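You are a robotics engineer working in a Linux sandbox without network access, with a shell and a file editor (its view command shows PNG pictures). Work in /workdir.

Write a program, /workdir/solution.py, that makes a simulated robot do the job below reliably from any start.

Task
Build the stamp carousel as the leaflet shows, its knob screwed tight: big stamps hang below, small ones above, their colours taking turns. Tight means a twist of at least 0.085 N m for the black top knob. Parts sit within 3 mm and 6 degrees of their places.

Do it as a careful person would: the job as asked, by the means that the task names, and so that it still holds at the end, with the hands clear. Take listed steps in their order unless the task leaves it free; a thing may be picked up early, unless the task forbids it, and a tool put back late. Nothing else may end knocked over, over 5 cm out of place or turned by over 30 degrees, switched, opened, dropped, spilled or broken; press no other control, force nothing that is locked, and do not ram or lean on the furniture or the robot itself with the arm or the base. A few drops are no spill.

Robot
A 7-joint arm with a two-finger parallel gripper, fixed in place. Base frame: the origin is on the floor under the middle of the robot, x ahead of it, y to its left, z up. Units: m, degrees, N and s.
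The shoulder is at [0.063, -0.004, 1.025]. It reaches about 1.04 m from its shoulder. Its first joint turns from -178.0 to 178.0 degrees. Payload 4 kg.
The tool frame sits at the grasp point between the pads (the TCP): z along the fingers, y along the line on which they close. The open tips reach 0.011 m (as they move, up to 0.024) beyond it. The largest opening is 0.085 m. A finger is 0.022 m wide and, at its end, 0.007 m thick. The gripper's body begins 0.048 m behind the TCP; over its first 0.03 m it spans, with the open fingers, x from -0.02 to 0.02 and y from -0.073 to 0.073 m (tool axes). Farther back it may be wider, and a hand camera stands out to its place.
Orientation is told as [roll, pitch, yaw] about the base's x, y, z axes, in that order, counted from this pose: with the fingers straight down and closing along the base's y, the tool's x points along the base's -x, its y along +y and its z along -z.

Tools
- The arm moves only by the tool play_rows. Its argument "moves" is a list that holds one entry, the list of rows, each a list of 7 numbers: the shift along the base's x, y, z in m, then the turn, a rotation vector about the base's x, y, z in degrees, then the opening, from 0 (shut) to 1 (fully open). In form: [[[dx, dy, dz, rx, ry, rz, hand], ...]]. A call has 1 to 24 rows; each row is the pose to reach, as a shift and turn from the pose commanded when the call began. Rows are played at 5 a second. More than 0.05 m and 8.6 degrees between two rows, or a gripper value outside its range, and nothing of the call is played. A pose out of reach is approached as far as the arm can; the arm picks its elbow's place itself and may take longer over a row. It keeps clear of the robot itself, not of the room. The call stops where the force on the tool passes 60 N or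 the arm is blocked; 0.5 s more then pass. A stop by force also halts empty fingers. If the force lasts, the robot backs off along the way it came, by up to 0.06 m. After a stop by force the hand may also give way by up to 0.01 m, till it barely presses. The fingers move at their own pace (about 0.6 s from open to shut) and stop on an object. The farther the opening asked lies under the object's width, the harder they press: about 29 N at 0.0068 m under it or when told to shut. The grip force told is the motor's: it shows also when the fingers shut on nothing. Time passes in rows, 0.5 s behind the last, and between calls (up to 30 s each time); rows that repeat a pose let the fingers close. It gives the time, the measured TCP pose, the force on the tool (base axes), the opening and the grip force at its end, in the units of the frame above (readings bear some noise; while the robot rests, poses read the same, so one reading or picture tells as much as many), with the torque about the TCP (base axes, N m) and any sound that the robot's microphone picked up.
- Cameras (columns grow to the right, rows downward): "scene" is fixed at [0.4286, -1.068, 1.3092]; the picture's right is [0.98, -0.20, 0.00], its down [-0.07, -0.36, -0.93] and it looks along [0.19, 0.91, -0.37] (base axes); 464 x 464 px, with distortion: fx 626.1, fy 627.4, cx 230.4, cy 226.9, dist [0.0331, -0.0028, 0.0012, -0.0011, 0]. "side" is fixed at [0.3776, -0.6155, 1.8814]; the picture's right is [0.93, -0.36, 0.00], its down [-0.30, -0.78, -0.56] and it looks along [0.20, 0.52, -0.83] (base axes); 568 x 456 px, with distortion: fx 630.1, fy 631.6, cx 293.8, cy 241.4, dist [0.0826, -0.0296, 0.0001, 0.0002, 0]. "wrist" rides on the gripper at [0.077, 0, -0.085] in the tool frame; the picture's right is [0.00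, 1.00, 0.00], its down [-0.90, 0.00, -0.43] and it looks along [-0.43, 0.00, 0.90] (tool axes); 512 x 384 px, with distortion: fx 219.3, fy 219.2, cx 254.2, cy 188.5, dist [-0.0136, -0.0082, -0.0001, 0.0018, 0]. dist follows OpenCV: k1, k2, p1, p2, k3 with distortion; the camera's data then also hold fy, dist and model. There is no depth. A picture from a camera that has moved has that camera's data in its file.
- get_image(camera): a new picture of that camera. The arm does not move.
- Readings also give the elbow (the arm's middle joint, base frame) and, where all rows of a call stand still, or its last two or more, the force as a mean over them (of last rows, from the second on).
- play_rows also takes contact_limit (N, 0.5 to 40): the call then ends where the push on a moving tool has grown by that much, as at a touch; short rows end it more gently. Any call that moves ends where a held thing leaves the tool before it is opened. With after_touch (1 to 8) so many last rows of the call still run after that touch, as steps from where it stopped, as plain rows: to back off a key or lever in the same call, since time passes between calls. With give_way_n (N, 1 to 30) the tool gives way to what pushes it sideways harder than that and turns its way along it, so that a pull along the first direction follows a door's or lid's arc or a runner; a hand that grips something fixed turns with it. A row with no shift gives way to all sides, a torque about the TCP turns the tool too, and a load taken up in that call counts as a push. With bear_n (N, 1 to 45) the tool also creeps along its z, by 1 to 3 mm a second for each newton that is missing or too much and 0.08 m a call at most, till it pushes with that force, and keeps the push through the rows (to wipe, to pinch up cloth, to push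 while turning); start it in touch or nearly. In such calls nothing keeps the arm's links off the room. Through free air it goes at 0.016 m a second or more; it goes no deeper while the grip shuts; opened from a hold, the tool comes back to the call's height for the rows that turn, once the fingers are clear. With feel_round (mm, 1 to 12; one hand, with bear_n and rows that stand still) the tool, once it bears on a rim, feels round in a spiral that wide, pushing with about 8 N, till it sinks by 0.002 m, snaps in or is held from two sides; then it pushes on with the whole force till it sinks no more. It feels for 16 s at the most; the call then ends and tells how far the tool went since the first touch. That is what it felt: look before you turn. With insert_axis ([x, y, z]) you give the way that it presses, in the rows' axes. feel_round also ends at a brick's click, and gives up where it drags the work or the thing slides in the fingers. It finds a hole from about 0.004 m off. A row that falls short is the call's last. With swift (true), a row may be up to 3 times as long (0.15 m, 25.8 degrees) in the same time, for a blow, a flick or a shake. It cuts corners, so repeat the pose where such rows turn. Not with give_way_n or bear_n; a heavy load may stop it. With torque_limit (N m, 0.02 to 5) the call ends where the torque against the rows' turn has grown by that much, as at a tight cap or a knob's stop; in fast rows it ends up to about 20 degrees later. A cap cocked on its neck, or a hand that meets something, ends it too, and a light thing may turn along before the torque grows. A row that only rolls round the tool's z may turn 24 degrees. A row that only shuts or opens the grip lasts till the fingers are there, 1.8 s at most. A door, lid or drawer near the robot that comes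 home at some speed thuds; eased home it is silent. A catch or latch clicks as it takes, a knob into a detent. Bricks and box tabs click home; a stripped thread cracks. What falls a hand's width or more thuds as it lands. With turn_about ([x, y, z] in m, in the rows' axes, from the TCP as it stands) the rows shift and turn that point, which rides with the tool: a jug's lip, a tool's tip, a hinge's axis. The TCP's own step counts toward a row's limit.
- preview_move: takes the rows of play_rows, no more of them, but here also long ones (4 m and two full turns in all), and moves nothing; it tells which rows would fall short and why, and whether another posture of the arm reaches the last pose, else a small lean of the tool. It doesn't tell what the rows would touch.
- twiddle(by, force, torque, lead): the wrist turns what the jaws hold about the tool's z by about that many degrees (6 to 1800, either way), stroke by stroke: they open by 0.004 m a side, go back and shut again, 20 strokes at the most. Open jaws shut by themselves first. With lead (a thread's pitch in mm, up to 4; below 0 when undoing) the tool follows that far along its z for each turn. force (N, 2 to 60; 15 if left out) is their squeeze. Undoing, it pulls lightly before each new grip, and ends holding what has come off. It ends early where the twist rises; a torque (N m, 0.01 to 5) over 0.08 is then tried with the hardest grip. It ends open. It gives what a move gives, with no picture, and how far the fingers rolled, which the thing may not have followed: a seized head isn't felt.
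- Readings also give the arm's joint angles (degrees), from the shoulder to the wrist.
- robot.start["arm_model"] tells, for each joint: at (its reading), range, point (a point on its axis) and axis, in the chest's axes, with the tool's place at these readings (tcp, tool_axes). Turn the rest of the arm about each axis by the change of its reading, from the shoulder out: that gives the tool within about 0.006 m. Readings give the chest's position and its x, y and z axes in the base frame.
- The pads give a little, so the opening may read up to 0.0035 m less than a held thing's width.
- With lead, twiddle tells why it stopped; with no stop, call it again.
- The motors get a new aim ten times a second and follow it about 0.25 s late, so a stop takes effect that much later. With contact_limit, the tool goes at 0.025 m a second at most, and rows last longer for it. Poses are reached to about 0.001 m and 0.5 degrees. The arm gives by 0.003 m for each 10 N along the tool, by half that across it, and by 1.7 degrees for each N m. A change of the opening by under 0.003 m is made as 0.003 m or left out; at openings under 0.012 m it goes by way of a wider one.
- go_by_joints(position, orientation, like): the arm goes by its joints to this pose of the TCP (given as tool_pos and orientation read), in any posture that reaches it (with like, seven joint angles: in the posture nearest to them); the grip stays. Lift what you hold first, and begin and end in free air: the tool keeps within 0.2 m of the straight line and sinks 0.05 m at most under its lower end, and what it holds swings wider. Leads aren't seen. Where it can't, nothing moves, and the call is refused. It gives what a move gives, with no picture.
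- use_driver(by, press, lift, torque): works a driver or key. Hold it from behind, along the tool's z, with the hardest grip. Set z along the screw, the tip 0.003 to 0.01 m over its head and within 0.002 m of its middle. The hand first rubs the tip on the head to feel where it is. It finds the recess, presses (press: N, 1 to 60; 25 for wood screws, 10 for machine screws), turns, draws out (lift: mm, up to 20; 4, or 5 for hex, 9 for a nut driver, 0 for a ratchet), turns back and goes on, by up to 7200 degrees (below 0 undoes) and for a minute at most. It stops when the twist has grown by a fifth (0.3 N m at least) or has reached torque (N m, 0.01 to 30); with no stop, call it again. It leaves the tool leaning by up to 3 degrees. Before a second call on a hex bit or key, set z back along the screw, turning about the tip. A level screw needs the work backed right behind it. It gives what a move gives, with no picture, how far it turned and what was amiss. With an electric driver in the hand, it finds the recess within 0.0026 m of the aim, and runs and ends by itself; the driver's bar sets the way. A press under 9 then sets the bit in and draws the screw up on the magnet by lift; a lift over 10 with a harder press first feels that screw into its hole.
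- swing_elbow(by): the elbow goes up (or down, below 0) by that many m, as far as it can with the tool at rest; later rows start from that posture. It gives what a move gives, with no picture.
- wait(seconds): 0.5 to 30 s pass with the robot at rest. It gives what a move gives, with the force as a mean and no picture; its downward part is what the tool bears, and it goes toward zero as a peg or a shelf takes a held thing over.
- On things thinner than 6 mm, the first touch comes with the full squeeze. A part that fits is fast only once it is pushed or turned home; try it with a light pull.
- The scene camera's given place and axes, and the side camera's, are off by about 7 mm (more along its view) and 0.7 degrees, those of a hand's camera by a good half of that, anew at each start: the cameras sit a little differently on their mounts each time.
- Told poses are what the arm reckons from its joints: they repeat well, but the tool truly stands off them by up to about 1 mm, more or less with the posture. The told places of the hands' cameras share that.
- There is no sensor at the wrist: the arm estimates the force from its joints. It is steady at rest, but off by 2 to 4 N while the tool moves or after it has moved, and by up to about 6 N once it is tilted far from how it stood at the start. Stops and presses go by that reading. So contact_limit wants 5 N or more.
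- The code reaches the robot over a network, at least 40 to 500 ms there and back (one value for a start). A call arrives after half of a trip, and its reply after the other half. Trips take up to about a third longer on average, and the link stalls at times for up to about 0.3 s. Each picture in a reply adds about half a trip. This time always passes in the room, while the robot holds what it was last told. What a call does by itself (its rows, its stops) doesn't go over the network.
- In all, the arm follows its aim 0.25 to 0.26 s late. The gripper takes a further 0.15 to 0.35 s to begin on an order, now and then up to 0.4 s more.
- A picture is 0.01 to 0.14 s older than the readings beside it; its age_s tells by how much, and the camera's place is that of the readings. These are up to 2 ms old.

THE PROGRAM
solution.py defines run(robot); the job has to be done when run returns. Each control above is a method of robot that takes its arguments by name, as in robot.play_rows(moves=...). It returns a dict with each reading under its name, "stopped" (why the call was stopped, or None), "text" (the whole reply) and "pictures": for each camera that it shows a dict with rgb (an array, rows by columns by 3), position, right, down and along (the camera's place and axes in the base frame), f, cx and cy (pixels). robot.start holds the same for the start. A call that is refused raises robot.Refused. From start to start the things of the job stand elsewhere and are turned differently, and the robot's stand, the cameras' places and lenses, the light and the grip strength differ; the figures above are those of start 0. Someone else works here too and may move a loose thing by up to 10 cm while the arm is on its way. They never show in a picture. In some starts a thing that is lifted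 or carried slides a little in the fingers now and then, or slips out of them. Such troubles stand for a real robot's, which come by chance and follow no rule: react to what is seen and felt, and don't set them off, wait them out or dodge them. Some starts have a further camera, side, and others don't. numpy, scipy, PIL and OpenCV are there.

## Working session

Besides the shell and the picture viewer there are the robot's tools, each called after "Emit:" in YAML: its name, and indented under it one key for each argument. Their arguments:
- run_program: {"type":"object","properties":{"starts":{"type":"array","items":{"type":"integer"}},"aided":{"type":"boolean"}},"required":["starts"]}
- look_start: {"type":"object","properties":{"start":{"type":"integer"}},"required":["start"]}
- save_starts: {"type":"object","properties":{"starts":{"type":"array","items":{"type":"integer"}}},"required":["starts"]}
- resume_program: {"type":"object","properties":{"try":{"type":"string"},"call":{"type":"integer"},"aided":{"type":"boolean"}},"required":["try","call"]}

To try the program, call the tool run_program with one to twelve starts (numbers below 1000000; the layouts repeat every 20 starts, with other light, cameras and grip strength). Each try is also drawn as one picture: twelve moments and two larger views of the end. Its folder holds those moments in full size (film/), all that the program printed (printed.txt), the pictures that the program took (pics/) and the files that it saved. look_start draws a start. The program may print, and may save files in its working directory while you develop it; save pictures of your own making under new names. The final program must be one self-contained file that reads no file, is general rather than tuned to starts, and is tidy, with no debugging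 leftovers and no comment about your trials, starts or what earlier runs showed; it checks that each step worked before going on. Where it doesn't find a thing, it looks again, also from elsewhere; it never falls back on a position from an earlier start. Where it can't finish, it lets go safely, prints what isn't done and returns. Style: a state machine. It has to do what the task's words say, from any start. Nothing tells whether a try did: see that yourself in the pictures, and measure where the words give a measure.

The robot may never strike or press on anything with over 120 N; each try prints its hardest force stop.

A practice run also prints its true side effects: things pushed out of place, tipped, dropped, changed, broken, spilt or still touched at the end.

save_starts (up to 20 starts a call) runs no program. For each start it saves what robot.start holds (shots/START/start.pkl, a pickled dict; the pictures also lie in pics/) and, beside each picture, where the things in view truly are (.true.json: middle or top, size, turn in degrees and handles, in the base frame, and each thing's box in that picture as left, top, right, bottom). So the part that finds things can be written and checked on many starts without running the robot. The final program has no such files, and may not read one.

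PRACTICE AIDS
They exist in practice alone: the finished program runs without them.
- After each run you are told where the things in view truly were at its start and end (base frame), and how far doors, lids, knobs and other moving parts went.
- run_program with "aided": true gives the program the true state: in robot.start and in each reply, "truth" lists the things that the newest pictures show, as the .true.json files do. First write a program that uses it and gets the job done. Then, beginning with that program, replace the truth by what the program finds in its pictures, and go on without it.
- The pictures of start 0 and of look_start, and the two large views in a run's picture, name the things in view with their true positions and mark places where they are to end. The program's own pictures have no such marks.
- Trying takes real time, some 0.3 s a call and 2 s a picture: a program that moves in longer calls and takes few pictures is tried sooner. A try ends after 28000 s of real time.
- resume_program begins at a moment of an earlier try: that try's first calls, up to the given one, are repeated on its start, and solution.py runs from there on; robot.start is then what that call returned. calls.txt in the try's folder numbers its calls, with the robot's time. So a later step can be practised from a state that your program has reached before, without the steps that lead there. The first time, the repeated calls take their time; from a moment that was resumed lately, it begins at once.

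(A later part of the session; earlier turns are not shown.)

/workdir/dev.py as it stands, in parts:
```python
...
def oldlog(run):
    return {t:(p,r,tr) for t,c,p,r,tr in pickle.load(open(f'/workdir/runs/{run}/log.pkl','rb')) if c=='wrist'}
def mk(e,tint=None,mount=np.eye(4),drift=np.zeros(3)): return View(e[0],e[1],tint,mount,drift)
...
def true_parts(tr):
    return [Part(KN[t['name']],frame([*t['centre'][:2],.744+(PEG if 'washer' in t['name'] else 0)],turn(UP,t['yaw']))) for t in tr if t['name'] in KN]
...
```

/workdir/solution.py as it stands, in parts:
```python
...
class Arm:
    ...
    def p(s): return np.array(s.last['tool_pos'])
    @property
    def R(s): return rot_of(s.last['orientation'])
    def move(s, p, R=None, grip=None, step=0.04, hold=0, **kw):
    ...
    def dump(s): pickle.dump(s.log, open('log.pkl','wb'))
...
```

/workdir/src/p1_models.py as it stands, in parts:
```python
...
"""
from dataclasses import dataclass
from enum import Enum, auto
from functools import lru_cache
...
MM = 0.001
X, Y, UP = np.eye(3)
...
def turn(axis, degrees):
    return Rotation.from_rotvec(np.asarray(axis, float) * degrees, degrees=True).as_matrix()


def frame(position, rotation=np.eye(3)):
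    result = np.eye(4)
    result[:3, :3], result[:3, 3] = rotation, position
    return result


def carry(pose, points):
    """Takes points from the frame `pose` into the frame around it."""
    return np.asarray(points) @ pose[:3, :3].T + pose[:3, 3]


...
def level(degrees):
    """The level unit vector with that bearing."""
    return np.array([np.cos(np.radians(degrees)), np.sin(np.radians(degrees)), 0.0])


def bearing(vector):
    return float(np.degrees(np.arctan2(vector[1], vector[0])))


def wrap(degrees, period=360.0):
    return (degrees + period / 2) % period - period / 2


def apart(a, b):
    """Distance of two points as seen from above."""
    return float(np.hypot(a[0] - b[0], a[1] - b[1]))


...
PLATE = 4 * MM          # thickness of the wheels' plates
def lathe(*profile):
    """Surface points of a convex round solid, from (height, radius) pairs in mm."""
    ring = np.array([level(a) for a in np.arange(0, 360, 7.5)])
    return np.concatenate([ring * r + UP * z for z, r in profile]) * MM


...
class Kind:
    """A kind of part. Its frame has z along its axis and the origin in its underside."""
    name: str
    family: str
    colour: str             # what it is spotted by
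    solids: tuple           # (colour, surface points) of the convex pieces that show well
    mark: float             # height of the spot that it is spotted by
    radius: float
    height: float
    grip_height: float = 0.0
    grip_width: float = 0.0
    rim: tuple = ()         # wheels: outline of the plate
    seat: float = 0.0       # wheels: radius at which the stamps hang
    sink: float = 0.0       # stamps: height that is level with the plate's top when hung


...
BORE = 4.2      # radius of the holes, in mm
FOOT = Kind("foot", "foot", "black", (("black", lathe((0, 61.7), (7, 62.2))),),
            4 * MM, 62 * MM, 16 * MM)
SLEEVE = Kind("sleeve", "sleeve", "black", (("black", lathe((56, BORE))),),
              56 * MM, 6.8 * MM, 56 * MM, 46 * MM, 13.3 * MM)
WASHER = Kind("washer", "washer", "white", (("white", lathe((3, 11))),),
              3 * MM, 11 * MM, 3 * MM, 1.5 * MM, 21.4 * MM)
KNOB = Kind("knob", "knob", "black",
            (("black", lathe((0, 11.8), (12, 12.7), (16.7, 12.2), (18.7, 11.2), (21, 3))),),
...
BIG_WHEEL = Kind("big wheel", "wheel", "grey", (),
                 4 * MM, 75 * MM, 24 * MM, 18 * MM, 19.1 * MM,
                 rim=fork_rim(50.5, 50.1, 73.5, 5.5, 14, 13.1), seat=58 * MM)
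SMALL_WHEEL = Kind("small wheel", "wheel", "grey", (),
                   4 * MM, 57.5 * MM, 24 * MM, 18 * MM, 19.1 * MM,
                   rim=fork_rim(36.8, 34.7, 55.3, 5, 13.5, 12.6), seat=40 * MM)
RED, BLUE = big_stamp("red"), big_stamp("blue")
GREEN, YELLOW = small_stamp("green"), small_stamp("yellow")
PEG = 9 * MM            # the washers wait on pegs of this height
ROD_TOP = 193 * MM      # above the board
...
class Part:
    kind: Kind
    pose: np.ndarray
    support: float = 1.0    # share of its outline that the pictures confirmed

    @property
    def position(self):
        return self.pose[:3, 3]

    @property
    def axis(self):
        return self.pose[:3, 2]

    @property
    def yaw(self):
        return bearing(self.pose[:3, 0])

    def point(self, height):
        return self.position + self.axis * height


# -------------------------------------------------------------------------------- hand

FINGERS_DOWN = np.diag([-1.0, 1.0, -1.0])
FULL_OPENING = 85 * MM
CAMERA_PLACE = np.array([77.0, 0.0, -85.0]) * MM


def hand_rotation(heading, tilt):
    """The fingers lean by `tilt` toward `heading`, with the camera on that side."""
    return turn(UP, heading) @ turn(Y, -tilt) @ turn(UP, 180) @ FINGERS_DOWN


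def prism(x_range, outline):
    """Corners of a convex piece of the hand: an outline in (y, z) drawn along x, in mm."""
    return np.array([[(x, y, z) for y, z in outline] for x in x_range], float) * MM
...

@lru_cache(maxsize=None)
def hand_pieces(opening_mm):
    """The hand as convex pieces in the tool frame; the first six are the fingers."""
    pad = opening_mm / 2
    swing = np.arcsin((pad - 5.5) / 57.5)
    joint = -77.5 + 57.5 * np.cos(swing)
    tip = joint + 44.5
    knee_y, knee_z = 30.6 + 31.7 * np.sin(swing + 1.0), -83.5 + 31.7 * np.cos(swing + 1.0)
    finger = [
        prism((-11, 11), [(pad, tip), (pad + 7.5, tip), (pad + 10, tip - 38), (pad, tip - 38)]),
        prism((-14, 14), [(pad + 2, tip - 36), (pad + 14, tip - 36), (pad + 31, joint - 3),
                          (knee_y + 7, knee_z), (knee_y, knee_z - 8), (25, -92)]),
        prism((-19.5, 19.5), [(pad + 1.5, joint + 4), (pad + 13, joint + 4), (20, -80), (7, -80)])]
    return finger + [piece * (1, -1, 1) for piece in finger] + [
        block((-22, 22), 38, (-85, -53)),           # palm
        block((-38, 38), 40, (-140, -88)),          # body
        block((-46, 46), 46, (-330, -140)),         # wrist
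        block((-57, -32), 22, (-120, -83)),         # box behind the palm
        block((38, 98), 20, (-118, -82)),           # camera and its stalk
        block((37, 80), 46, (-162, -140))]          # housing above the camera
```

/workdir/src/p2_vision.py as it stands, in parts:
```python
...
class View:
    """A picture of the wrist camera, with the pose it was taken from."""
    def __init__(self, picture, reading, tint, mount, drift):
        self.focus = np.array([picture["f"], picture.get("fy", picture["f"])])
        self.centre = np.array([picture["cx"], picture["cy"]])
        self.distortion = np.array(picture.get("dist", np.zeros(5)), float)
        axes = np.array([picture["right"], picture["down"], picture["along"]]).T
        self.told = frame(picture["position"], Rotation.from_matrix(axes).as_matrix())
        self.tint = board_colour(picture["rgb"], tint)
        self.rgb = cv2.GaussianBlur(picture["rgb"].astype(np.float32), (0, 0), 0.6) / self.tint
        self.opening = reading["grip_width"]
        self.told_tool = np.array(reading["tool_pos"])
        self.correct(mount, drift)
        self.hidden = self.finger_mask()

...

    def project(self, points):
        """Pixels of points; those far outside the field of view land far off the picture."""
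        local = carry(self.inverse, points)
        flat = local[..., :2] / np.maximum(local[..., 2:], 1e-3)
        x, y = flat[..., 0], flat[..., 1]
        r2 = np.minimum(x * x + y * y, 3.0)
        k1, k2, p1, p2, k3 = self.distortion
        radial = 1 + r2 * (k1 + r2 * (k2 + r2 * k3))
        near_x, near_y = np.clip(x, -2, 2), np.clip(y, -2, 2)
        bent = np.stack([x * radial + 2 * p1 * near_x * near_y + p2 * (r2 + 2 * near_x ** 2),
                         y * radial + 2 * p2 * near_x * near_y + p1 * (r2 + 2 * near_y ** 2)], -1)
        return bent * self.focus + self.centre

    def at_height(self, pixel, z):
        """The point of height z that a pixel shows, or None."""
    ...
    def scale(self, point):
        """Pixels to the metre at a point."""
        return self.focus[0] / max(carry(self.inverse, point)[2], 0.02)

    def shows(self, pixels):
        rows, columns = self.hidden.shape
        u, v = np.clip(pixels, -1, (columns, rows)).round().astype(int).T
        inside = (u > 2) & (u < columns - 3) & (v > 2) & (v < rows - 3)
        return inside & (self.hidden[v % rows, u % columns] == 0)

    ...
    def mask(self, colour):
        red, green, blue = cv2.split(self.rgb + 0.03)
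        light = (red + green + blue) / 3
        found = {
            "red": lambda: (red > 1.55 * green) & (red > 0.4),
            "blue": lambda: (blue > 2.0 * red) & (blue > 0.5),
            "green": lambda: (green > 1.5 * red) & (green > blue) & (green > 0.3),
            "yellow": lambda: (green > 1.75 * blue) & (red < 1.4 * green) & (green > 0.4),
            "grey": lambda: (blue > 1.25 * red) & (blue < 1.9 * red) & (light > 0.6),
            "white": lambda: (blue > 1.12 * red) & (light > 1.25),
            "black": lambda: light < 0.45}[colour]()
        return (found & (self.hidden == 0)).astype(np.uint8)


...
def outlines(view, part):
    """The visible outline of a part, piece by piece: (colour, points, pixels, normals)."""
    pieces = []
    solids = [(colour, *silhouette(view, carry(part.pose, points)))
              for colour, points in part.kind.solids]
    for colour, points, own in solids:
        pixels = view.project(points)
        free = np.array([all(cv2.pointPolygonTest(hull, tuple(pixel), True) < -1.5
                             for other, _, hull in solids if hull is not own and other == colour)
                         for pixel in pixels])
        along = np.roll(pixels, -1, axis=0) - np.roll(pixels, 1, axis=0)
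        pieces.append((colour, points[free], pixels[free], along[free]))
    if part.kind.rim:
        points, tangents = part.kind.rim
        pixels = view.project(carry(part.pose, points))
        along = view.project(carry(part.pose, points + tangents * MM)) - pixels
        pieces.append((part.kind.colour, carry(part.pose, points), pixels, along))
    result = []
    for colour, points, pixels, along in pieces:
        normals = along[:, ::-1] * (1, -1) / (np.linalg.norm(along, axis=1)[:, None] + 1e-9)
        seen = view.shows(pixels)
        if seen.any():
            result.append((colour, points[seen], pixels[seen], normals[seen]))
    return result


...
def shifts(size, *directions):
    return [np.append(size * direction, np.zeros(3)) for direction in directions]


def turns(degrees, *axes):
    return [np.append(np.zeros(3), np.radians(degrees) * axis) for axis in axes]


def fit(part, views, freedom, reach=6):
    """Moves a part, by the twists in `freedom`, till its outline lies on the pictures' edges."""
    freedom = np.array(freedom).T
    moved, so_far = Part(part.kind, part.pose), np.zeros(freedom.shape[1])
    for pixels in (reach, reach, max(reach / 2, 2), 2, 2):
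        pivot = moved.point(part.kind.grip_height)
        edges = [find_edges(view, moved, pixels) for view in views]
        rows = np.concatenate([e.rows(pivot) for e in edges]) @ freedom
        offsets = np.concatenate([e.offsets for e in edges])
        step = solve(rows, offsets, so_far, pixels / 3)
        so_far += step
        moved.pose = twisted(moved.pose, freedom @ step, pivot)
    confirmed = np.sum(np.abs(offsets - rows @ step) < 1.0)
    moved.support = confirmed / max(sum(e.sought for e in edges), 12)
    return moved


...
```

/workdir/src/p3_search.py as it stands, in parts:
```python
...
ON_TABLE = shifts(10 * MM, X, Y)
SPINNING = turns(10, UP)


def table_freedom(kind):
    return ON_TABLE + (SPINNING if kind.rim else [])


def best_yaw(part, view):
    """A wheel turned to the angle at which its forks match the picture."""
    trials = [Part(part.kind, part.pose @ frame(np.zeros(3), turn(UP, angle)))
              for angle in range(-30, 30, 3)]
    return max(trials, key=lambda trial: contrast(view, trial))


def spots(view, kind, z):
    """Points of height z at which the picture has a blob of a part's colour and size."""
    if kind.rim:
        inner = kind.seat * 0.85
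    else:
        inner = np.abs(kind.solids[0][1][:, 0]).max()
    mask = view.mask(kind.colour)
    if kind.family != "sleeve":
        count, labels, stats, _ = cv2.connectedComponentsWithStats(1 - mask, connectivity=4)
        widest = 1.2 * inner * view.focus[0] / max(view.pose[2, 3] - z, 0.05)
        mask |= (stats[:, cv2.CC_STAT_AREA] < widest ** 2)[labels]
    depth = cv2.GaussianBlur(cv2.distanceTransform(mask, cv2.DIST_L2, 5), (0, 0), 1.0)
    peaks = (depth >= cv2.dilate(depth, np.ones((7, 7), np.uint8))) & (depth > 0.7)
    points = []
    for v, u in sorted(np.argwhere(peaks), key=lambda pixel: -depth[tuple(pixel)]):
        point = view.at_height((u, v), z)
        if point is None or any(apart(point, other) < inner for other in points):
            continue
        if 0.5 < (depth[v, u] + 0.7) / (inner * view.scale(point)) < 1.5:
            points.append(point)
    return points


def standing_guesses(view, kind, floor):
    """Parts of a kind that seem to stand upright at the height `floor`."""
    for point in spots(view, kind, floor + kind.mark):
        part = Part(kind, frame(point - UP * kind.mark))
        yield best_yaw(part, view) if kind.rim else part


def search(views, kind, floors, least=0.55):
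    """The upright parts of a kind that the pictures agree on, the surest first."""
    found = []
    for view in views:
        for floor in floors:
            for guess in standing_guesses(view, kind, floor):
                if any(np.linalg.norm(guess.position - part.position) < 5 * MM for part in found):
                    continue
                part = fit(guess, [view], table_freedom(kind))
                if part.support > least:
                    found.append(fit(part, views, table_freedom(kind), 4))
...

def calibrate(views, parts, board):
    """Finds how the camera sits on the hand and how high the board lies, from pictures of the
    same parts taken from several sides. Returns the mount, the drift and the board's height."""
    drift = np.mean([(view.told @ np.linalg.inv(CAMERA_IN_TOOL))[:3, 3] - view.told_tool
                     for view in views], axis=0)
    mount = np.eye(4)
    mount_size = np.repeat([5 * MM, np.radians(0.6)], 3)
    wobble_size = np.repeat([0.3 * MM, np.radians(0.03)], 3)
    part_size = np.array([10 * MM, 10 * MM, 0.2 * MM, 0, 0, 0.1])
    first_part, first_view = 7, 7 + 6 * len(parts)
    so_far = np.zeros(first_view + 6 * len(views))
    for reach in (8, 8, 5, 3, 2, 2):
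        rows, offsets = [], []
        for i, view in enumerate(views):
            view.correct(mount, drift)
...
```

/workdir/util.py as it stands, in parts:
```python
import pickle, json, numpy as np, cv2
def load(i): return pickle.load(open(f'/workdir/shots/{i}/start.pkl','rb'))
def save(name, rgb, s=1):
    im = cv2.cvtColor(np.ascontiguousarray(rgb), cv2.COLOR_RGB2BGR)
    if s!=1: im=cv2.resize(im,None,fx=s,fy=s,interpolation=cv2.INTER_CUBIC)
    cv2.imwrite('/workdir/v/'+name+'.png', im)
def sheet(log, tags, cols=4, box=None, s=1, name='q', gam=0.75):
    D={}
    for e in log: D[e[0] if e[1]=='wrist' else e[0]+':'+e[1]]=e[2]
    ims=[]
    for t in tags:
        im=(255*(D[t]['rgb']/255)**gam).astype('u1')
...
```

```bash
cd /workdir; python - <<'EOF'
s=open('src/p1_models.py').read()
s=s.replace("from dataclasses import dataclass\n","import copy\nfrom dataclasses import dataclass, replace\n")
s=s.replace('''KNOB = Kind(''','''SHADED_WASHER = replace(WASHER, solids=(("any", lathe((3, 11))), ("any", lathe((1.5, BORE)))))
KNOB = Kind(''')
s=s.replace("24 * MM, 18 * MM, 19.1","24 * MM, 19 * MM, 19.1")
s=s.replace("    support: float = 1.0    # share of its outline that the pictures confirmed\n","    support: float = 1.0    # share of its outline in view that the pictures confirmed\n    in_view: int = 0        # points of its outline that were in view\n")
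s=s.replace('''    def point(self, height):
        return self.position + self.axis * height
''','''    def point(self, height):
        return self.position + self.axis * height

    def bulk(self):
        """Points round the cylinder that the part fits into."""
        radius, height = self.kind.radius / MM, self.kind.height / MM
        return carry(self.pose, lathe((0, radius), (height, radius), (0, radius / 2), (0, 0)))

    def columns(self):
        """The part as upright cylinders to keep clear of: (x, y, radius, top)."""
        kind = self.kind
        if kind.rim:
            return [(*self.position[:2], kind.radius, self.point(PLATE + 3 * MM)[2]),
                    (*self.position[:2], 10 * MM, self.point(kind.height)[2])]
        rise = kind.radius * np.hypot(*self.axis[:2])
        return [(*self.point(height)[:2], kind.radius, self.point(height)[2] + rise)
                for height in np.linspace(kind.height, 0, 1 if self.axis[2] > 0.98 else 4)]
''')
s+='''

@lru_cache(maxsize=None)
def hand_points(opening_mm, with_fingers=True):
    """Points all over the hand, in the tool frame."""
    spacing, points = 7 * MM, []
    for near, far in hand_pieces(opening_mm)[0 if with_fingers else 6:]:
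        rim = np.concatenate([np.linspace(a, b, int(np.linalg.norm(b - a) / spacing) + 2)[1:]
                              for a, b in zip(near, np.roll(near, -1, axis=0))])
        middle, depth = rim.mean(axis=0), far[0] - near[0]
        face = np.concatenate([middle + (rim[::2] - middle) * share for share in (0.2, 0.45, 0.7)])
        points += [rim + depth * share for share in np.linspace(0, 1, int(depth[0] / spacing) + 2)]
        points += [face, face + depth]
    return np.concatenate(points)


def clearance(points, columns):
    """The least gap between some points and upright cylinders (x, y, radius, top)."""
    columns = np.array(columns)
    points = points[points[:, 2] < columns[:, 3].max() + 30 * MM]
    aside = np.hypot(points[:, :1] - columns[:, 0], points[:, 1:2] - columns[:, 1]) - columns[:, 2]
    return float(np.maximum(aside, points[:, 2:] - columns[:, 3]).min(initial=30 * MM))
'''
open('src/p1_models.py','w').write(s)

s=open('src/p2_vision.py').read()
s=s.replace('''    def project(self, points):''','''    def without(self, mask):
        """The same picture with some more of it set aside."""
        view = copy.copy(self)
        view.hidden = self.hidden | cv2.dilate(mask, np.ones((5, 5), np.uint8))
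        return view

    def behind(self, part):
        """The same picture without what a part covers."""
        hull = cv2.convexHull(self.project(part.bulk()).round().astype(np.int32))
        return self.without(cv2.fillConvexPoly(np.zeros_like(self.hidden), hull, 1))

    def project(self, points):''')
s=s.replace('''            "black": lambda: light < 0.45}[colour]()''','''            "wood": lambda: (blue > 0.7 * red) & (blue < 1.13 * red) & (light > 0.5),
            "black": lambda: light < 0.45}[colour]()''')
s=s.replace('''        free = np.array([all(cv2.pointPolygonTest(hull, tuple(pixel), True) < -1.5
                             for other, _, hull in solids if hull is not own and other == colour)
                         for pixel in pixels])''','''        free = np.array([colour == "any" or all(
            cv2.pointPolygonTest(hull, tuple(pixel), True) < -1.5
            for _, _, hull in solids if hull is not own) for pixel in pixels])''')
s=s.replace('''    confirmed = np.sum(np.abs(offsets - rows @ step) < 1.0)
    moved.support = confirmed / max(sum(e.sought for e in edges), 12)''','''    moved.in_view = sum(e.sought for e in edges)
    moved.support = np.sum(np.abs(offsets - rows @ step) < 1.0) / max(moved.in_view, 12)''')
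open('src/p2_vision.py','w').write(s)

s=open('src/p3_search.py').read()
a=s.index('def spots'); b=s.index('def calibrate')
s=s[:a]+'''def spots(view, kind, z):
    """Points of height z at which the picture has a blob of a part's colour and size, with
    bare wood round it."""
    inner = 0.9 * kind.seat if kind.rim else np.abs(kind.solids[0][1][:, 0]).max()
    mask, wood = view.mask(kind.colour), view.mask("wood")
    if kind.family != "sleeve":
        _, labels, stats, _ = cv2.connectedComponentsWithStats(1 - mask, connectivity=4)
        widest = 1.2 * inner * view.focus[0] / max(view.pose[2, 3] - z, 0.05)
        mask |= (stats[:, cv2.CC_STAT_AREA] < widest ** 2)[labels]
    depth = cv2.GaussianBlur(cv2.distanceTransform(mask, cv2.DIST_L2, 5), (0, 0), 1.0)
    peaks = (depth >= cv2.dilate(depth, np.ones((7, 7), np.uint8))) & (depth > 0.7)
    points = []
    for v, u in sorted(np.argwhere(peaks), key=lambda pixel: -depth[tuple(pixel)]):
        point = view.at_height((u, v), z)
        if point is None or any(apart(point, other) < inner for other in points):
            continue
        if not 0.5 < (depth[v, u] + 0.7) / (inner * view.scale(point)) < 1.6:
            continue
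        ring = view.project(point + lathe((0, kind.radius / MM + 7)))
        columns, rows = ring[view.shows(ring)].round().astype(int).T
        if wood[rows, columns].sum() > 0.3 * max(len(rows), 12):
            points.append(point)
    return points


def standing_guesses(view, kind, floor):
    """Parts of a kind that seem to stand upright at the height `floor`."""
    for point in spots(view, kind, floor + kind.mark):
        part = Part(kind, frame(point - UP * kind.mark))
        yield best_yaw(part, view) if kind.rim else part


def search(views, kind, floors):
    """The upright parts of a kind that the pictures agree on, the surest first."""
    found = []
    for view in views:
        for floor in floors:
            for guess in standing_guesses(view, kind, floor):
                if any(np.linalg.norm(guess.position - part.position) < 4 * MM for part in found):
                    continue
                part = fit(guess, [view], table_freedom(kind))
                if part.support > SURE:
                    found.append(fit(part, views, table_freedom(kind), 4))
    distinct = []
    for part in sorted(found, key=lambda part: -part.support):
        if part.support > SURE and all(apart(part.position, other.position) > 1.5 * kind.radius
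                                       for other in distinct):
            distinct.append(part)
    return distinct


def find_foot(view):
    """The foot, at the height that its size in the picture tells; or None."""
    camera = view.pose[2, 3]
    feet = [fit(guess, [view], shifts(30 * MM, X, Y, UP), 8)
            for floor in camera - np.geomspace(0.22, 0.6, 9)
            for guess in standing_guesses(view, FOOT, floor)]
    feet = [foot for foot in feet if foot.support > 0.7 and foot.in_view > 50]
    return max(feet, key=lambda foot: foot.support * foot.in_view, default=None)


'''+s[b:]
s=s.replace('SPINNING = turns(10, UP)\n','SPINNING = turns(10, UP)\nSURE = 0.55     # share of an outline that the pictures have to confirm\n')
open('src/p3_search.py','w').write(s)
EOF
cat > src/p4_arm.py <<'EOF'


# --------------------------------------------------------------------------------- arm
# An "aim" is a pose of the hand: the TCP's x, y and z, its heading and its tilt.

class Slipped(Exception):
    """The held part has left the fingers."""


class Setback(Exception):
    """A step did not go as it should."""


def aim_at(point, grip_point, heading, tilt):
    """The aim that brings `grip_point` of the tool frame to `point`."""
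    return np.array([*(point - hand_rotation(heading, tilt) @ grip_point), heading, tilt])


def pose_of(aim):
    return frame(aim[:3], hand_rotation(aim[3], aim[4]))


def aim_of(pose):
    heading = wrap(bearing(pose[:3, 1]) + 90)
    tilt = np.degrees(np.arctan2(pose[:3, 2] @ level(heading), -pose[2, 2]))
    return np.array([*pose[:3, 3], heading, tilt])


def shifted(aim, shift):
    return aim + np.append(shift, (0, 0))


def between(start, end, step):
    """Aims that lead from `start` to `end`."""
    change = end - start
    count = max(np.linalg.norm(change[:3]) / step, np.linalg.norm(change[3:]) / 8, 1)
    return list(np.linspace(start, end, int(np.ceil(count)) + 1)[1:])


class Arm:
    """Moves the hand, and keeps track of the pose that it was last told."""

    def __init__(self, robot):
        self.robot = robot
        self.opening = robot.start["grip_width"]
        self.held_width = None
        model = robot.start["arm_model"]
        self.shoulder = np.add(robot.start["chest position"], model["point"][1])
        self.wrist_length = np.linalg.norm(np.subtract(model["tcp"], model["point"][5]))
        self.adopt(robot.start)

    @property
    def pose(self):
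        rotation = Rotation.from_euler("xyz", self.reading["orientation"], degrees=True)
        return frame(self.reading["tool_pos"], rotation.as_matrix() @ FINGERS_DOWN)

    @property
    def width(self):
        return self.reading["grip_width"]

    def adopt(self, reading):
        """Takes the measured pose as the commanded one."""
        self.reading = reading
        self.commanded = self.pose
        self.aim = aim_of(self.commanded)

    def reaches(self, aim):
        """Whether the arm can hold that pose, and rise from it."""
        wrist = carry(pose_of(aim), -UP * self.wrist_length) - self.shoulder
        return np.linalg.norm(wrist) < 0.728 and np.hypot(
            np.hypot(*wrist[:2]), max(wrist[2], 0)) > 0.25

    def play(self, aims, **limits):
        """One call's rows. Tells whether they all ran."""
        rows = []
        for aim in aims:
            pose = pose_of(aim)
            rotation = Rotation.from_matrix(pose[:3, :3] @ self.commanded[:3, :3].T)
            rows.append([*(pose[:3, 3] - self.commanded[:3, 3]).tolist(),
                         *rotation.as_rotvec(degrees=True).tolist(),
                         float(min(self.opening / FULL_OPENING, 1))])
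        self.reading = self.robot.play_rows(moves=[rows], **limits)
        self.aim, self.commanded = aims[-1], pose
        strayed = np.linalg.norm(self.pose[:3, 3] - self.aim[:3]) > 5 * MM
        stopped = self.reading["stopped"]
        if stopped or strayed or "bear_n" in limits:
            self.adopt(self.reading)
        if self.held_width and (self.width < 0.6 * self.held_width or "left the tool" in str(stopped)):
            self.held_width = None
            raise Slipped()
        if (stopped or strayed) and not limits:
            raise Setback(f"the arm stopped short: {stopped}")
        return not (stopped or strayed)

    def move(self, *aims, step=40 * MM, **limits):
        """Goes through the aims on straight lines. Tells whether it got there untouched."""
        rows, last = [], self.aim
        for aim in aims:
            rows += between(last, aim, step)
            last = aim
        return all(self.play(rows[i:i + 20], **limits) for i in range(0, len(rows), 20))

    def feel(self, *aims, force=7, step=5 * MM):
        """Moves slowly, and stops at a touch."""
        return self.move(*aims, step=step, contact_limit=force)

    def settle(self, aim):
        """Goes to an aim, and makes up for what the arm falls short by."""
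        self.move(aim, aim, step=15 * MM)
        for _ in range(2):
            miss = self.pose[:3, 3] - aim[:3]
            if np.linalg.norm(miss) < 0.45 * MM:
                return
            self.commanded = frame(0.8 * miss) @ self.commanded
            self.play([aim])

    def swing(self, aim):
        """Goes to an aim by the joints, with the elbow up and the wrist untwisted."""
        angles = Rotation.from_matrix(hand_rotation(*aim[3:]) @ FINGERS_DOWN).as_euler("xyz", degrees=True)
        self.reading = self.robot.go_by_joints(position=aim[:3].tolist(), orientation=angles.tolist(),
                                               like=[0, 10, 0, 100, 0, 50, 0])
        self.aim, self.commanded = aim, pose_of(aim)

    def open(self, width):
        self.opening, self.held_width = width, None
        self.play([self.aim])

    def grip(self, width):
        """Shuts the fingers. Tells whether they hold something that wide."""
        self.opening = 0.0
        self.play([self.aim] * 2)
        if abs(self.width - width) < 2.5 * MM:
            self.held_width = width
        return self.held_width is not None
EOF
cat > src/p5_job.py <<'EOF'


# --------------------------------------------------------------------------------- job

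@dataclass(frozen=True)
class Step:
    """A step of the leaflet, and how its part is held."""
    name: str
    kinds: tuple            # stamps: the two colours that take turns
    seat: float             # height of the part's underside over the board, when in place
    tilt: float             # the lower a part goes, the more the hand leans to pass the rod
    grip_point: tuple       # where the part is between the pads, in mm in the tool frame


STEPS = (Step("the lower sleeve", (SLEEVE,), 16 * MM, 52, (0, 0, 12)),
         Step("the lower washer", (WASHER,), 72 * MM, 52, (-3, 0, 16)),
         Step("the big wheel", (BIG_WHEEL,), 75 * MM, 30, (0, 0, 16)),
         Step("the big stamps", (RED, BLUE), 37 * MM, 20, (-3, 0, 18)),
         Step("the upper sleeve", (SLEEVE,), 99 * MM, 38, (0, 0, 12)),
         Step("the upper washer", (WASHER,), 155 * MM, 20, (-3, 0, 18)),
         Step("the small wheel", (SMALL_WHEEL,), 158 * MM, 30, (0, 0, 16)),
         Step("the small stamps", (GREEN, YELLOW), 128 * MM, 20, (-3, 0, 18)),
         Step("the knob", (KNOB,), 183.5 * MM, 0, (0, 0, 16)))

# Where the hand looks for the foot, as aims.
LOOKOUTS = ((0.55, 0.02, 1.05, 0, 25), (0.5, 0.25, 1.1, 0, 30), (0.5, -0.25, 1.1, 0, 30),
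            (0.65, 0.0, 1.15, 0, 35))
# Aims from the foot: those that calibrate the camera, and those that show the loose parts.
CALIBRATION_ROUND = ((-0.13, 0, 0.19, 0, 25), (-0.10, 0.17, 0.14, -60, 40),
                     (-0.13, 0.07, 0.14, -45, 0), (-0.12, 0, 0.13, 0, 55),
                     (-0.13, -0.07, 0.14, 45, 0), (-0.10, -0.17, 0.14, 60, 40))
SURVEY_ROUND = ((-0.14, -0.15, 0.22, 0, 25), (-0.17, 0, 0.28, 0, 25), (-0.14, 0.17, 0.22, 0, 25))

# A stamp goes into the fork at ENTRY, and turns the wheel on to PARKED, which brings up the
# next fork. Between these bearings the hand is clear of the rod.
ENTRY, PARKED = 150, 210
CARRY_HEIGHT = 70 * MM      # over the board: clear of the tallest loose part
TIGHT = 0.17                # N m, twice what is asked, as the readings are rough


class State(Enum):
    START = auto()
    SURVEY = auto()
    CHOOSE = auto()
    GRASP = auto()
    THREAD = auto()
    HANG = auto()
    REGRIP = auto()
    SEAT = auto()
    SCREW = auto()
    TIGHTEN = auto()
    CHECK = auto()
    RECOVER = auto()
    FINISH = auto()
    GIVE_UP = auto()
    DONE = auto()


class Builder:
    """The state machine. Each state is a method that returns the next state."""

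    def __init__(self, robot):
        self.robot, self.arm = robot, Arm(robot)
        self.tint, self.mount, self.drift = None, np.eye(4), np.zeros(3)
        self.board = None           # height of the board's top
        self.rod = None             # where the rod's axis meets the board
        self.board_yaw = 0.0
        self.loose = []             # parts that lie about
        self.wheel = None           # the top wheel on the rod
        self.forks = []             # the stamp in each of its forks, or None
        self.fork = 0               # the fork that is being worked on
        self.target = None          # the part that is to be taken
        self.held = None            # the part in the hand, posed in the tool frame
        self.done = 0               # steps that are finished
        self.setbacks = 0           # since the last part went into its place

    def run(self):
        state = State.START
        while state is not State.DONE:
            try:
                state = getattr(self, state.name.lower())()
            except (Slipped, Setback, self.robot.Refused) as trouble:
                state = self.after(trouble, state)

    def after(self, trouble, state):
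        """The state that follows a trouble."""
        if isinstance(trouble, Slipped):
            self.held, trouble = None, "the part slipped out of the fingers"
        print(f"{self.step.name}: {trouble}")
        self.setbacks += 1
        if state is State.GIVE_UP:
            return State.DONE
        return State.RECOVER if self.setbacks <= 8 and self.rod is not None else State.GIVE_UP

    @property
    def step(self):
        return STEPS[min(self.done, len(STEPS) - 1)]

    @property
    def kind(self):
        """The kind of part that is due."""
        return self.step.kinds[self.fork % len(self.step.kinds)]

    def still_due(self):
        """How many parts of each kind are not yet in place."""
        due = {}
        for step in STEPS[self.done:]:
            for kind in step.kinds:
                due[kind] = due.get(kind, 0) + (3 if kind.family == "stamp" else 1)
        for stamp in self.forks:
            if stamp in due:
                due[stamp] -= 1
        return {kind: count for kind, count in due.items() if count}

    # ---- seeing

    def look(self):
        picture = self.robot.get_image(camera="wrist")["pictures"]["wrist"]
        return View(picture, self.arm.reading, self.tint, self.mount, self.drift)

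    def look_round(self, aims):
        views = []
        for aim in aims:
            self.travel(self.free_above(shifted(np.array(aim, float), self.rod)), FULL_OPENING)
            views.append(self.look())
        return views

    def loose_parts(self, views, kind):
        floors = [self.board, self.board + PEG] if kind is WASHER else [self.board]
        return [part for part in search(views, kind, floors)
                if apart(part.position, self.rod) > FOOT.radius]

    def take_stock(self, views):
        self.loose = [part for kind, count in self.still_due().items()
                      for part in self.loose_parts(views, kind)[:count]]

    def notice_newcomers(self, view, place):
        """Adds the parts that have been put near a place since the last survey."""
        for kind in self.still_due():
            self.loose += [part for part in self.loose_parts([view], kind)
                           if apart(part.position, place) < 0.1 + kind.radius and part.support > 0.7
                           and all(apart(part.position, known.position) > 12 * MM
                                   for known in self.loose)]

    def track_carousel(self, view):
        """Measures the rod's place and the top wheel's pose anew, if they are in view."""
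        if self.wheel is None:
            seen = fit(Part(FOOT, frame(self.rod)), [view], ON_TABLE)
        else:
            view = view.without(np.max([view.mask(kind.colour) for kind in (RED, BLUE, GREEN, YELLOW)], axis=0))
            upright = Part(self.wheel.kind, frame(self.wheel.position, turn(UP, self.wheel.yaw)))
            freedom = shifts(2 * MM, X, Y) + shifts(0.5 * MM, UP) + turns(2, X, Y) + SPINNING
            seen = fit(best_yaw(upright, view), [view], freedom)
        if seen.in_view < 45:
            return False
        if seen.support < 0.45:
            raise Setback("the carousel is not where it was")
        self.rod = np.append(seen.point(12 * MM)[:2], self.board)
        self.wheel = self.wheel and seen
        return True

    def look_at_work(self):
        """Measures how the part sits in the hand, and where the carousel stands."""
        view, kind = self.look(), self.held.kind
        across = view.tool[:3, 1]
        freedom = shifts(1.5 * MM, np.cross(across, UP), UP) + shifts(0.3 * MM, across)
        if kind.rim:
            freedom += turns(4, across) + turns(1, np.cross(across, UP)) + turns(3, UP)
        part = Part(SHADED_WASHER if kind is WASHER else kind, view.tool @ self.held.pose)
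        seen = fit(part, [view], freedom)
        if seen.support > 0.35:
            self.held = Part(kind, np.linalg.inv(view.tool) @ seen.pose)
        return self.track_carousel(view.behind(seen))

    # ---- keeping clear

    def obstacles(self, but=None):
        x, y = self.rod[:2]
        columns = [(x, y, FOOT.radius, self.board + FOOT.height),
                   (x, y, SLEEVE.radius, self.board + ROD_TOP)]
        for step in STEPS[:self.done]:
            if step.kinds[0].rim or step.kinds[0] is KNOB:
                columns.append((x, y, step.kinds[0].radius, self.board + step.seat + step.kinds[0].height))
        return columns + [column for part in self.loose if part is not but for column in part.columns()]

    def bulk(self, opening=None):
        """Points of the hand and of what it holds, in the tool frame."""
        widths = {round(width / MM) for width in (self.arm.width, opening) if width is not None}
        return np.concatenate([hand_points(width) for width in widths]
                              + ([self.held.bulk()] if self.held else []))

    def is_free(self, aim, points, obstacles):
        points = carry(pose_of(aim), points)
        return points[:, 2].min() > self.board + CARRY_HEIGHT and clearance(points, obstacles) > 9 * MM

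    def free_above(self, aim, opening=FULL_OPENING):
        """The lowest aim in free air, at or over the given one."""
        points, obstacles = self.bulk(opening), self.obstacles()
        while not self.is_free(aim, points, obstacles):
            aim = shifted(aim, 5 * MM * UP)
        return aim

    def travel(self, aim, opening=None):
        """Goes up, across and down to an aim, no higher than it takes to clear everything."""
        points, obstacles = self.bulk(opening), self.obstacles()
        start, end = self.arm.aim.copy(), aim.copy()
        start[2] = end[2] = max(start[2], end[2])
        while not all(self.is_free(on_way, points, obstacles)
                      for on_way in [start] + between(start, end, 15 * MM)):
            start[2] = end[2] = start[2] + 10 * MM
        if start[2] > self.arm.aim[2] + MM:
            self.arm.move(start)
        if opening is not None:
            self.arm.opening = opening
        self.arm.move(end, end, aim, aim)

    def back_off(self, distance):
        self.arm.move(shifted(self.arm.aim, -distance * self.arm.pose[:3, 2]), self.arm.aim
                      - np.append(distance * self.arm.pose[:3, 2], (0, 0)), step=15 * MM)

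    # ---- holding

    def plan_grasp(self, part):
        """The best aim for taking an upright part, its merit, and the opening for it."""
        kind, tilt, grip_point = part.kind, self.step.tilt, np.array(self.step.grip_point) * MM
        opening = kind.grip_width + 15 * MM
        points, obstacles = hand_points(round(opening / MM)), self.obstacles(but=part)
        widest = 165 if kind is KNOB else 90
        options = []
        for heading in range(-widest, widest + 1, 15):
            aim = aim_at(part.point(kind.grip_height), grip_point, heading, tilt)
            if self.arm.reaches(aim):
                room = clearance(carry(pose_of(aim), points), obstacles)
                options.append((min(room, 9 * MM) - abs(heading) * 0.015 * MM, aim))
        merit, aim = max(options, key=lambda option: option[0], default=(-1, None))
        return merit, aim, opening

    def take(self, part, aim):
        """Lowers the open hand over a part and grips it."""
        if not self.arm.feel(aim) and self.arm.aim[2] > aim[2] + 1.5 * MM:
            raise Setback("the hand met something on its way down")
        self.arm.settle(aim)
        if not self.arm.grip(part.kind.grip_width):
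            self.arm.open(part.kind.grip_width + 15 * MM)
            raise Setback("the fingers missed the part")
        pose = np.linalg.inv(self.arm.pose) @ part.pose
        pose[1, 3] -= carry(pose, UP * part.kind.grip_height)[1]    # the pads centre it
        self.held = Part(part.kind, pose)

    def let_go(self):
        width, self.held = self.held.kind.grip_width, None
        self.arm.open(width + 11 * MM)

    def holding_at(self, point, heading=0.0, height=0.0):
        """The aim that holds the part upright, with that height of its axis at `point`."""
        axis = self.held.axis
        return aim_at(point, self.held.point(height), heading, np.degrees(np.arctan2(axis[0], -axis[2])))

    def held_height(self):
        """Height of the held part's underside over the board."""
        return carry(self.arm.pose, self.held.position)[2] - self.board

    # ---- states

    def start(self):
        self.arm.opening = FULL_OPENING
        self.arm.move(shifted(self.arm.aim, UP * max(1.08 - self.arm.aim[2], 0)))
        for lookout in LOOKOUTS:
            self.arm.swing(np.array(lookout, float))
            view = self.look()
            foot = find_foot(view)
            if foot:
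                break
        else:
            raise Setback("the foot is nowhere to be seen")
        self.tint, self.rod, self.board = view.tint, foot.position, foot.position[2]
        views = [view] + self.look_round(CALIBRATION_ROUND)
        self.mount, self.drift, self.board = calibrate(views, [foot], self.board)
        self.take_stock(views)
        marks = [foot] + [part for part in self.loose if part.kind.family in ("wheel", "washer")]
        self.mount, self.drift, self.board = calibrate(views, marks, self.board, self.mount)
        self.rod = np.append(foot.position[:2], self.board)
        self.take_stock(views)
        wheels = [wrap(part.yaw - ENTRY, 60) for part in self.loose if part.kind.rim]
        self.board_yaw = float(np.clip(min(wheels, key=abs, default=0), -5, 5))
        return State.CHOOSE

    def survey(self):
        self.take_stock(self.look_round(SURVEY_ROUND))
        return State.CHOOSE

    def choose(self):
        if self.done == len(STEPS):
            return State.FINISH
        if self.step.kinds[0].family == "stamp":
            self.fork = round((ENTRY + 15 - self.wheel.yaw) / 60) % 6
            if self.forks[self.fork]:
                return State.REGRIP
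        parts = [part for part in self.loose if part.kind is self.kind]
        if not parts:
            raise Setback(f"no {self.kind.name} is to be seen")
        self.target = max(parts, key=lambda part: self.plan_grasp(part)[0] + 2 * MM * part.support
                          - 0.005 * apart(part.position, self.rod))
        return State.GRASP

    def grasp(self):
        part = self.target
        _, aim, opening = self.plan_grasp(part)
        if aim is None:
            raise Setback(f"the {part.kind.name} is out of reach")
        self.travel(self.free_above(shifted(aim, 30 * MM * (UP - level(aim[3]))), opening), opening)
        view = self.look()
        seen = fit(part, [view], table_freedom(part.kind))
        if seen.support < SURE or apart(seen.position, part.position) > 8 * MM:
            raise Setback(f"the {part.kind.name} is not where it was")
        part.pose = seen.pose
        self.notice_newcomers(view, part.position)
        merit, aim, opening = self.plan_grasp(part)
        if merit < -1 * MM:
            raise Setback(f"there is no room to take the {part.kind.name}")
        self.loose.remove(part)
        self.travel(shifted(aim, UP * max(20 * MM, part.kind.height - part.kind.grip_height + 14 * MM)))
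        self.take(part, aim)
        self.arm.move(shifted(aim, 20 * MM * UP), step=10 * MM)
        return {"stamp": State.HANG, "knob": State.SCREW}.get(part.kind.family, State.THREAD)

    def bring_over_rod(self, heading):
        """Carries the part to just over the rod's tip."""
        if self.held.kind.rim:      # over the rod, a wheel hides the carousel
            self.travel(self.free_above(self.arm.aim, None))
            self.look_at_work()
        self.travel(self.holding_at(self.rod - 30 * MM * X + UP * (ROD_TOP + 12 * MM), heading))
        self.look_at_work()
        self.arm.settle(self.holding_at(self.rod + UP * (ROD_TOP + 4 * MM), heading))

    def thread(self):
        kind, seat, heading = self.held.kind, self.step.seat, 0.0
        if kind.rim:
            yaw = bearing((pose_of(self.arm.aim) @ self.held.pose)[:3, 0]) - self.arm.aim[3]
            heading = wrap(ENTRY + self.board_yaw - yaw, 60)
        self.bring_over_rod(heading)
        top = self.arm.aim
        down_to = lambda height: shifted(top, UP * (height - ROD_TOP - 4 * MM))
        if not self.arm.feel(down_to(ROD_TOP - 16 * MM), step=4 * MM):
            raise Setback("the part did not go over the rod's tip")
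        for _ in range(4):
            self.arm.feel(down_to(seat - 3 * MM), step=10 * MM)
            if self.held_height() < seat + 2 * MM:
                break
        self.let_go()
        self.back_off(55 * MM)
        return State.CHECK

    def fork_point(self, radius, lift):
        """A point on the middle line of the fork that is being worked on."""
        return carry(self.wheel.pose, radius * level(60 * self.fork) + UP * PLATE) + UP * lift

    def hang(self):
        kind, wheel = self.held.kind, self.wheel.kind
        outside, neck = wheel.radius + kind.radius + 5 * MM, kind.sink - 11 * MM
        self.travel(self.holding_at(self.fork_point(outside, 0), height=neck))
        if not self.look_at_work():
            raise Setback("the wheel is not in view")
        self.arm.settle(self.holding_at(self.fork_point(wheel.radius + 7 * MM, 0), height=neck))
        if not self.arm.feel(self.holding_at(self.fork_point(wheel.seat, 0), height=neck), force=6):
            raise Setback("the stamp did not go into its fork")
        return State.SEAT

    def seat(self):
        """Turns the wheel on by the stamp in its fork, then lets the stamp down."""
        kind, wheel = self.held.kind, self.wheel
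        now = (wheel.yaw + 60 * self.fork) % 360
        place = lambda angle: (np.append(wheel.position[:2], wheel.position[2] + PLATE)
                               + wheel.kind.seat * level(angle))
        end = PARKED + self.board_yaw
        angles = np.linspace(now, end + 1, int(abs(end - now) / 5) + 2)[1:]
        self.arm.move(*[self.holding_at(place(angle), height=kind.sink - 10 * MM) for angle in angles])
        self.wheel = Part(wheel.kind, frame(wheel.position, turn(UP, wheel.yaw + end - now)))
        self.arm.settle(self.holding_at(place(end), height=kind.sink - 3.5 * MM))
        self.let_go()
        self.back_off(30 * MM)
        return State.CHECK

    def regrip(self):
        raise Setback("a stamp hangs in the way")

    def screw(self):
        self.bring_over_rod(0.0)
        self.arm.feel(shifted(self.arm.aim, -16 * MM * UP), force=5, step=2 * MM)
        self.held, self.arm.held_width = None, None
        for _ in range(6):
            reading = self.robot.twiddle(by=900, force=15, torque=0.12, lead=1.0)
            self.arm.adopt(reading)
            self.arm.opening = self.arm.width
            self.arm.settle(np.array([*self.rod[:2], self.arm.aim[2], self.arm.aim[3], 0]))
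            if reading["stopped"]:
                return State.TIGHTEN
        raise Setback("the knob does not come tight")

    def tighten(self):
        """Turns the knob on by small steps till the wrist feels it tight."""
        aim = self.arm.aim.copy()
        aim[3] = 10
        self.arm.move(aim)
        if not self.arm.grip(KNOB.grip_width):
            raise Setback("the knob is not on the rod")
        twists = []
        while len(twists) < 3 or np.mean(twists[-3:]) < TIGHT:
            if len(twists) > 25:
                raise Setback("the knob does not come tight")
            self.arm.move(self.arm.aim - (0, 0, 0, 1, 0))
            twists.append(self.arm.reading["torque"][2])
        self.arm.open(KNOB.grip_width + 14 * MM)
        self.back_off(45 * MM)
        return State.CHECK

    def check(self):
        """Looks whether the part has come to its place."""
        kind, view = self.kind, self.look()
        place = Part(kind, frame(self.rod + UP * self.step.seat))
        if kind.rim:
            self.wheel = Part(kind, place.pose @ frame(np.zeros(3), turn(UP, ENTRY)))
            self.forks, self.fork = [None] * 6, 0
        self.track_carousel(view)
        if kind.family == "stamp":
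            place = Part(kind, frame(self.fork_point(self.wheel.kind.seat, -kind.sink)))
            seen = fit(place, [view], shifts(3 * MM, X, Y) + shifts(1 * MM, UP))
            if seen.support < 0.4:
                raise Setback("the stamp is not in its fork")
            self.forks[self.fork] = kind
        elif kind.family in ("washer", "knob"):
            seen = fit(place, [view], shifts(1 * MM, X, Y, UP))
        self.setbacks = 0
        if kind.family != "stamp" or all(self.forks):
            self.done += 1
        return State.CHOOSE

    def recover(self):
        if self.held:
            return State.GIVE_UP
        self.arm.open(max(self.arm.width, 30 * MM))
        return State.SURVEY

    def finish(self):
        self.look_round(SURVEY_ROUND[1:2])
        print("The carousel is built.")
        return State.DONE

    def give_up(self):
        print("Not done:", ", ".join(step.name for step in STEPS[self.done:]))
        return State.DONE


def run(robot):
    Builder(robot).run()
EOF
python - <<'EOF'
s=open('/workdir/src/p3_search.py').read()
s=s.replace("def calibrate(views, parts, board):","def calibrate(views, parts, board, mount=np.eye(4)):").replace("    mount = np.eye(4)\n    mount_size","    mount_size")
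open('/workdir/src/p3_search.py','w').write(s)
s=open('/workdir/src/p5_job.py').read()
a=s.index("        self.arm.move(shifted(self.arm.aim, -distance"); b=s.index("    # ---- holding")
s=s[:a]+'''        aim = shifted(self.arm.aim, -distance * self.arm.pose[:3, 2])
        self.arm.move(aim, aim, step=15 * MM)

'''+s[b:]
open('/workdir/src/p5_job.py','w').write(s)
EOF
cat > tail_dev.py <<'EOF'


# ---- development only
import pickle as _pk, traceback as _tb
_TR, _CALLS = [], []
def _say(*a): _TR.append(' '.join(str(x) for x in a))
class _Spy:
    def __init__(s, robot):
        s._r = robot; s.start = robot.start; s.Refused = robot.Refused; s.n = 0; s.npic = 0
        _CALLS.append(('start', {}, s._strip(robot.start)))
    def _strip(s, r):
        r = dict(r); r['pictures'] = {c: {k: v for k, v in p.items() if k != 'rgb'} for c, p in (r.get('pictures') or {}).items()}
        return r
    def __getattr__(s, name):
        f = getattr(s._r, name)
        def call(**kw):
            s.n += 1
            try: r = f(**kw)
            except s.Refused as e:
                _CALLS.append((name, kw, str(e))); _say('   REFUSED', s.n, name, e); raise
            _CALLS.append((name, kw, s._strip(r)))
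            if name == 'get_image': s.npic += 1; _say('   pic', s.npic, 'call', s.n)
            elif r.get('stopped') or name != 'play_rows' or len(kw) > 1 or 'sound' in r['text'] or 'hear' in r['text']:
                _say('   call', s.n, name, {k: v for k, v in kw.items() if k not in ('moves', 'like', 'orientation', 'position')}, r['tool_pos'], 'F', r['force'], 'w', r['grip_width'], (r.get('stopped') or '')[:60], {k: v for k, v in r.items() if 'sound' in k or 'hear' in k or 'roll' in k or 'fe' in k})
            return r
        return call
_fit = fit
def fit(part, views, freedom, reach=6):
    import sys
    out = _fit(part, views, freedom, reach); who = sys._getframe(1).f_code.co_name
    if who not in ('search', 'find_foot', '<listcomp>', '<genexpr>'):
        _say('     fit', who, part.kind.name, 'at', out.position.round(4), 'd', ((out.point(part.kind.grip_height) - part.point(part.kind.grip_height)) * 1000).round(1), 'lean', np.degrees(out.axis[:2]).round(1), ('yaw %.1f' % out.yaw) if part.kind.rim else '', 'sup %.2f/%d' % (out.support, out.in_view))
    return out
def _wrap(name):
    f = getattr(Builder, name)
    def g(self, *a):
        _say('%s t=%s step=%d fork=%d' % (name.upper(), self.arm.reading['time_s'], self.done, self.fork), *a)
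        r = f(self, *a)
        if name in ('start', 'survey'): _say('   board %.4f' % self.board, 'rod', self.rod.round(4), 'yaw %.1f' % self.board_yaw, '; '.join('%s %s %.2f' % (p.kind.name.replace(' stamp', ''), (p.position * 1000).round().astype(int).tolist(), p.support) for p in self.loose))
        return r
    setattr(Builder, name, g)
for _s in State:
    if _s is not State.DONE: _wrap(_s.name.lower())
_wrap('after')
_settle = Arm.settle
def _st(self, aim):
    n = self.robot.n; _settle(self, aim); _say('     settle', aim.round(4).tolist(), 'err', ((self.pose[:3, 3] - aim[:3]) * 1000).round(1), 'calls', self.robot.n - n, 'F', self.reading['force'])
Arm.settle = _st
def run(robot):
    try: Builder(_Spy(robot)).run()
    except Exception:
        _say(_tb.format_exc()); raise
    finally:
        open('trace.txt', 'w').write('\n'.join(_TR) + '\n'); _pk.dump(_CALLS, open('calls.pkl', 'wb'))
EOF
cat > build.sh <<'EOF'
#!/bin/bash
cd /workdir
if [ "$1" = final ]; then cat src/p*.py > solution.py; else cat src/p*.py tail_dev.py > solution.py; fi
python -m py_compile solution.py && (python -m pyflakes solution.py 2>/dev/null || true)
EOF
chmod +x build.sh; ./build.sh
cat > t.py <<'EOF'
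from dev import *
for s in (0,2,6,7,10,11,12,14):
    L=oldlog(f'011_start{s}'); T=true_parts(L['home'][2]); v0=mk(L['home']); views=[v0]+[mk(L[t],v0.tint) for t in 'abcdef']
    t0=time.time(); b=Builder.__new__(Builder); b.done=0; b.forks=[]
    foot=find_foot(v0); b.rod=foot.position; b0=b.rod[2]
    mount,drift,b.board=calibrate(views,[foot],b0); b1=b.board
    b.take_stock(views); n=len(b.loose)
    marks = [foot] + [part for part in b.loose if part.kind.family in ("wheel", "washer")]
    mount,drift,b.board=calibrate(views,marks,b.board,mount); b.take_stock(views)
    print(s,np.array([b0,b1,b.board])*1000,n,len(b.loose),round(time.time()-t0,1),' '.join('%s:%s'%(k.name[:7],'/'.join('%.2f'%p.support for p in b.loose_parts(views,k))) for k in b.still_due()))
EOF
python t.py
```

```text
0 [748.62 744.44 744.47] 19 19 6.7 sleeve:1.00/0.98 washer:1.00/1.00 big whe:0.95 big red:0.95/0.92/0.89 big blu:0.96/0.94/0.92 small w:0.94 small g:1.00/1.00/0.98 small y:0.98/0.97/0.96 knob:0.99Traceback (most recent call last):
  File "/workdir/t.py", line 5, in <module>
    foot=find_foot(v0); b.rod=foot.position; b0=b.rod[2]
                              ^^^^^^^^^^^^^
AttributeError: 'NoneType' object has no attribute 'position'
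```

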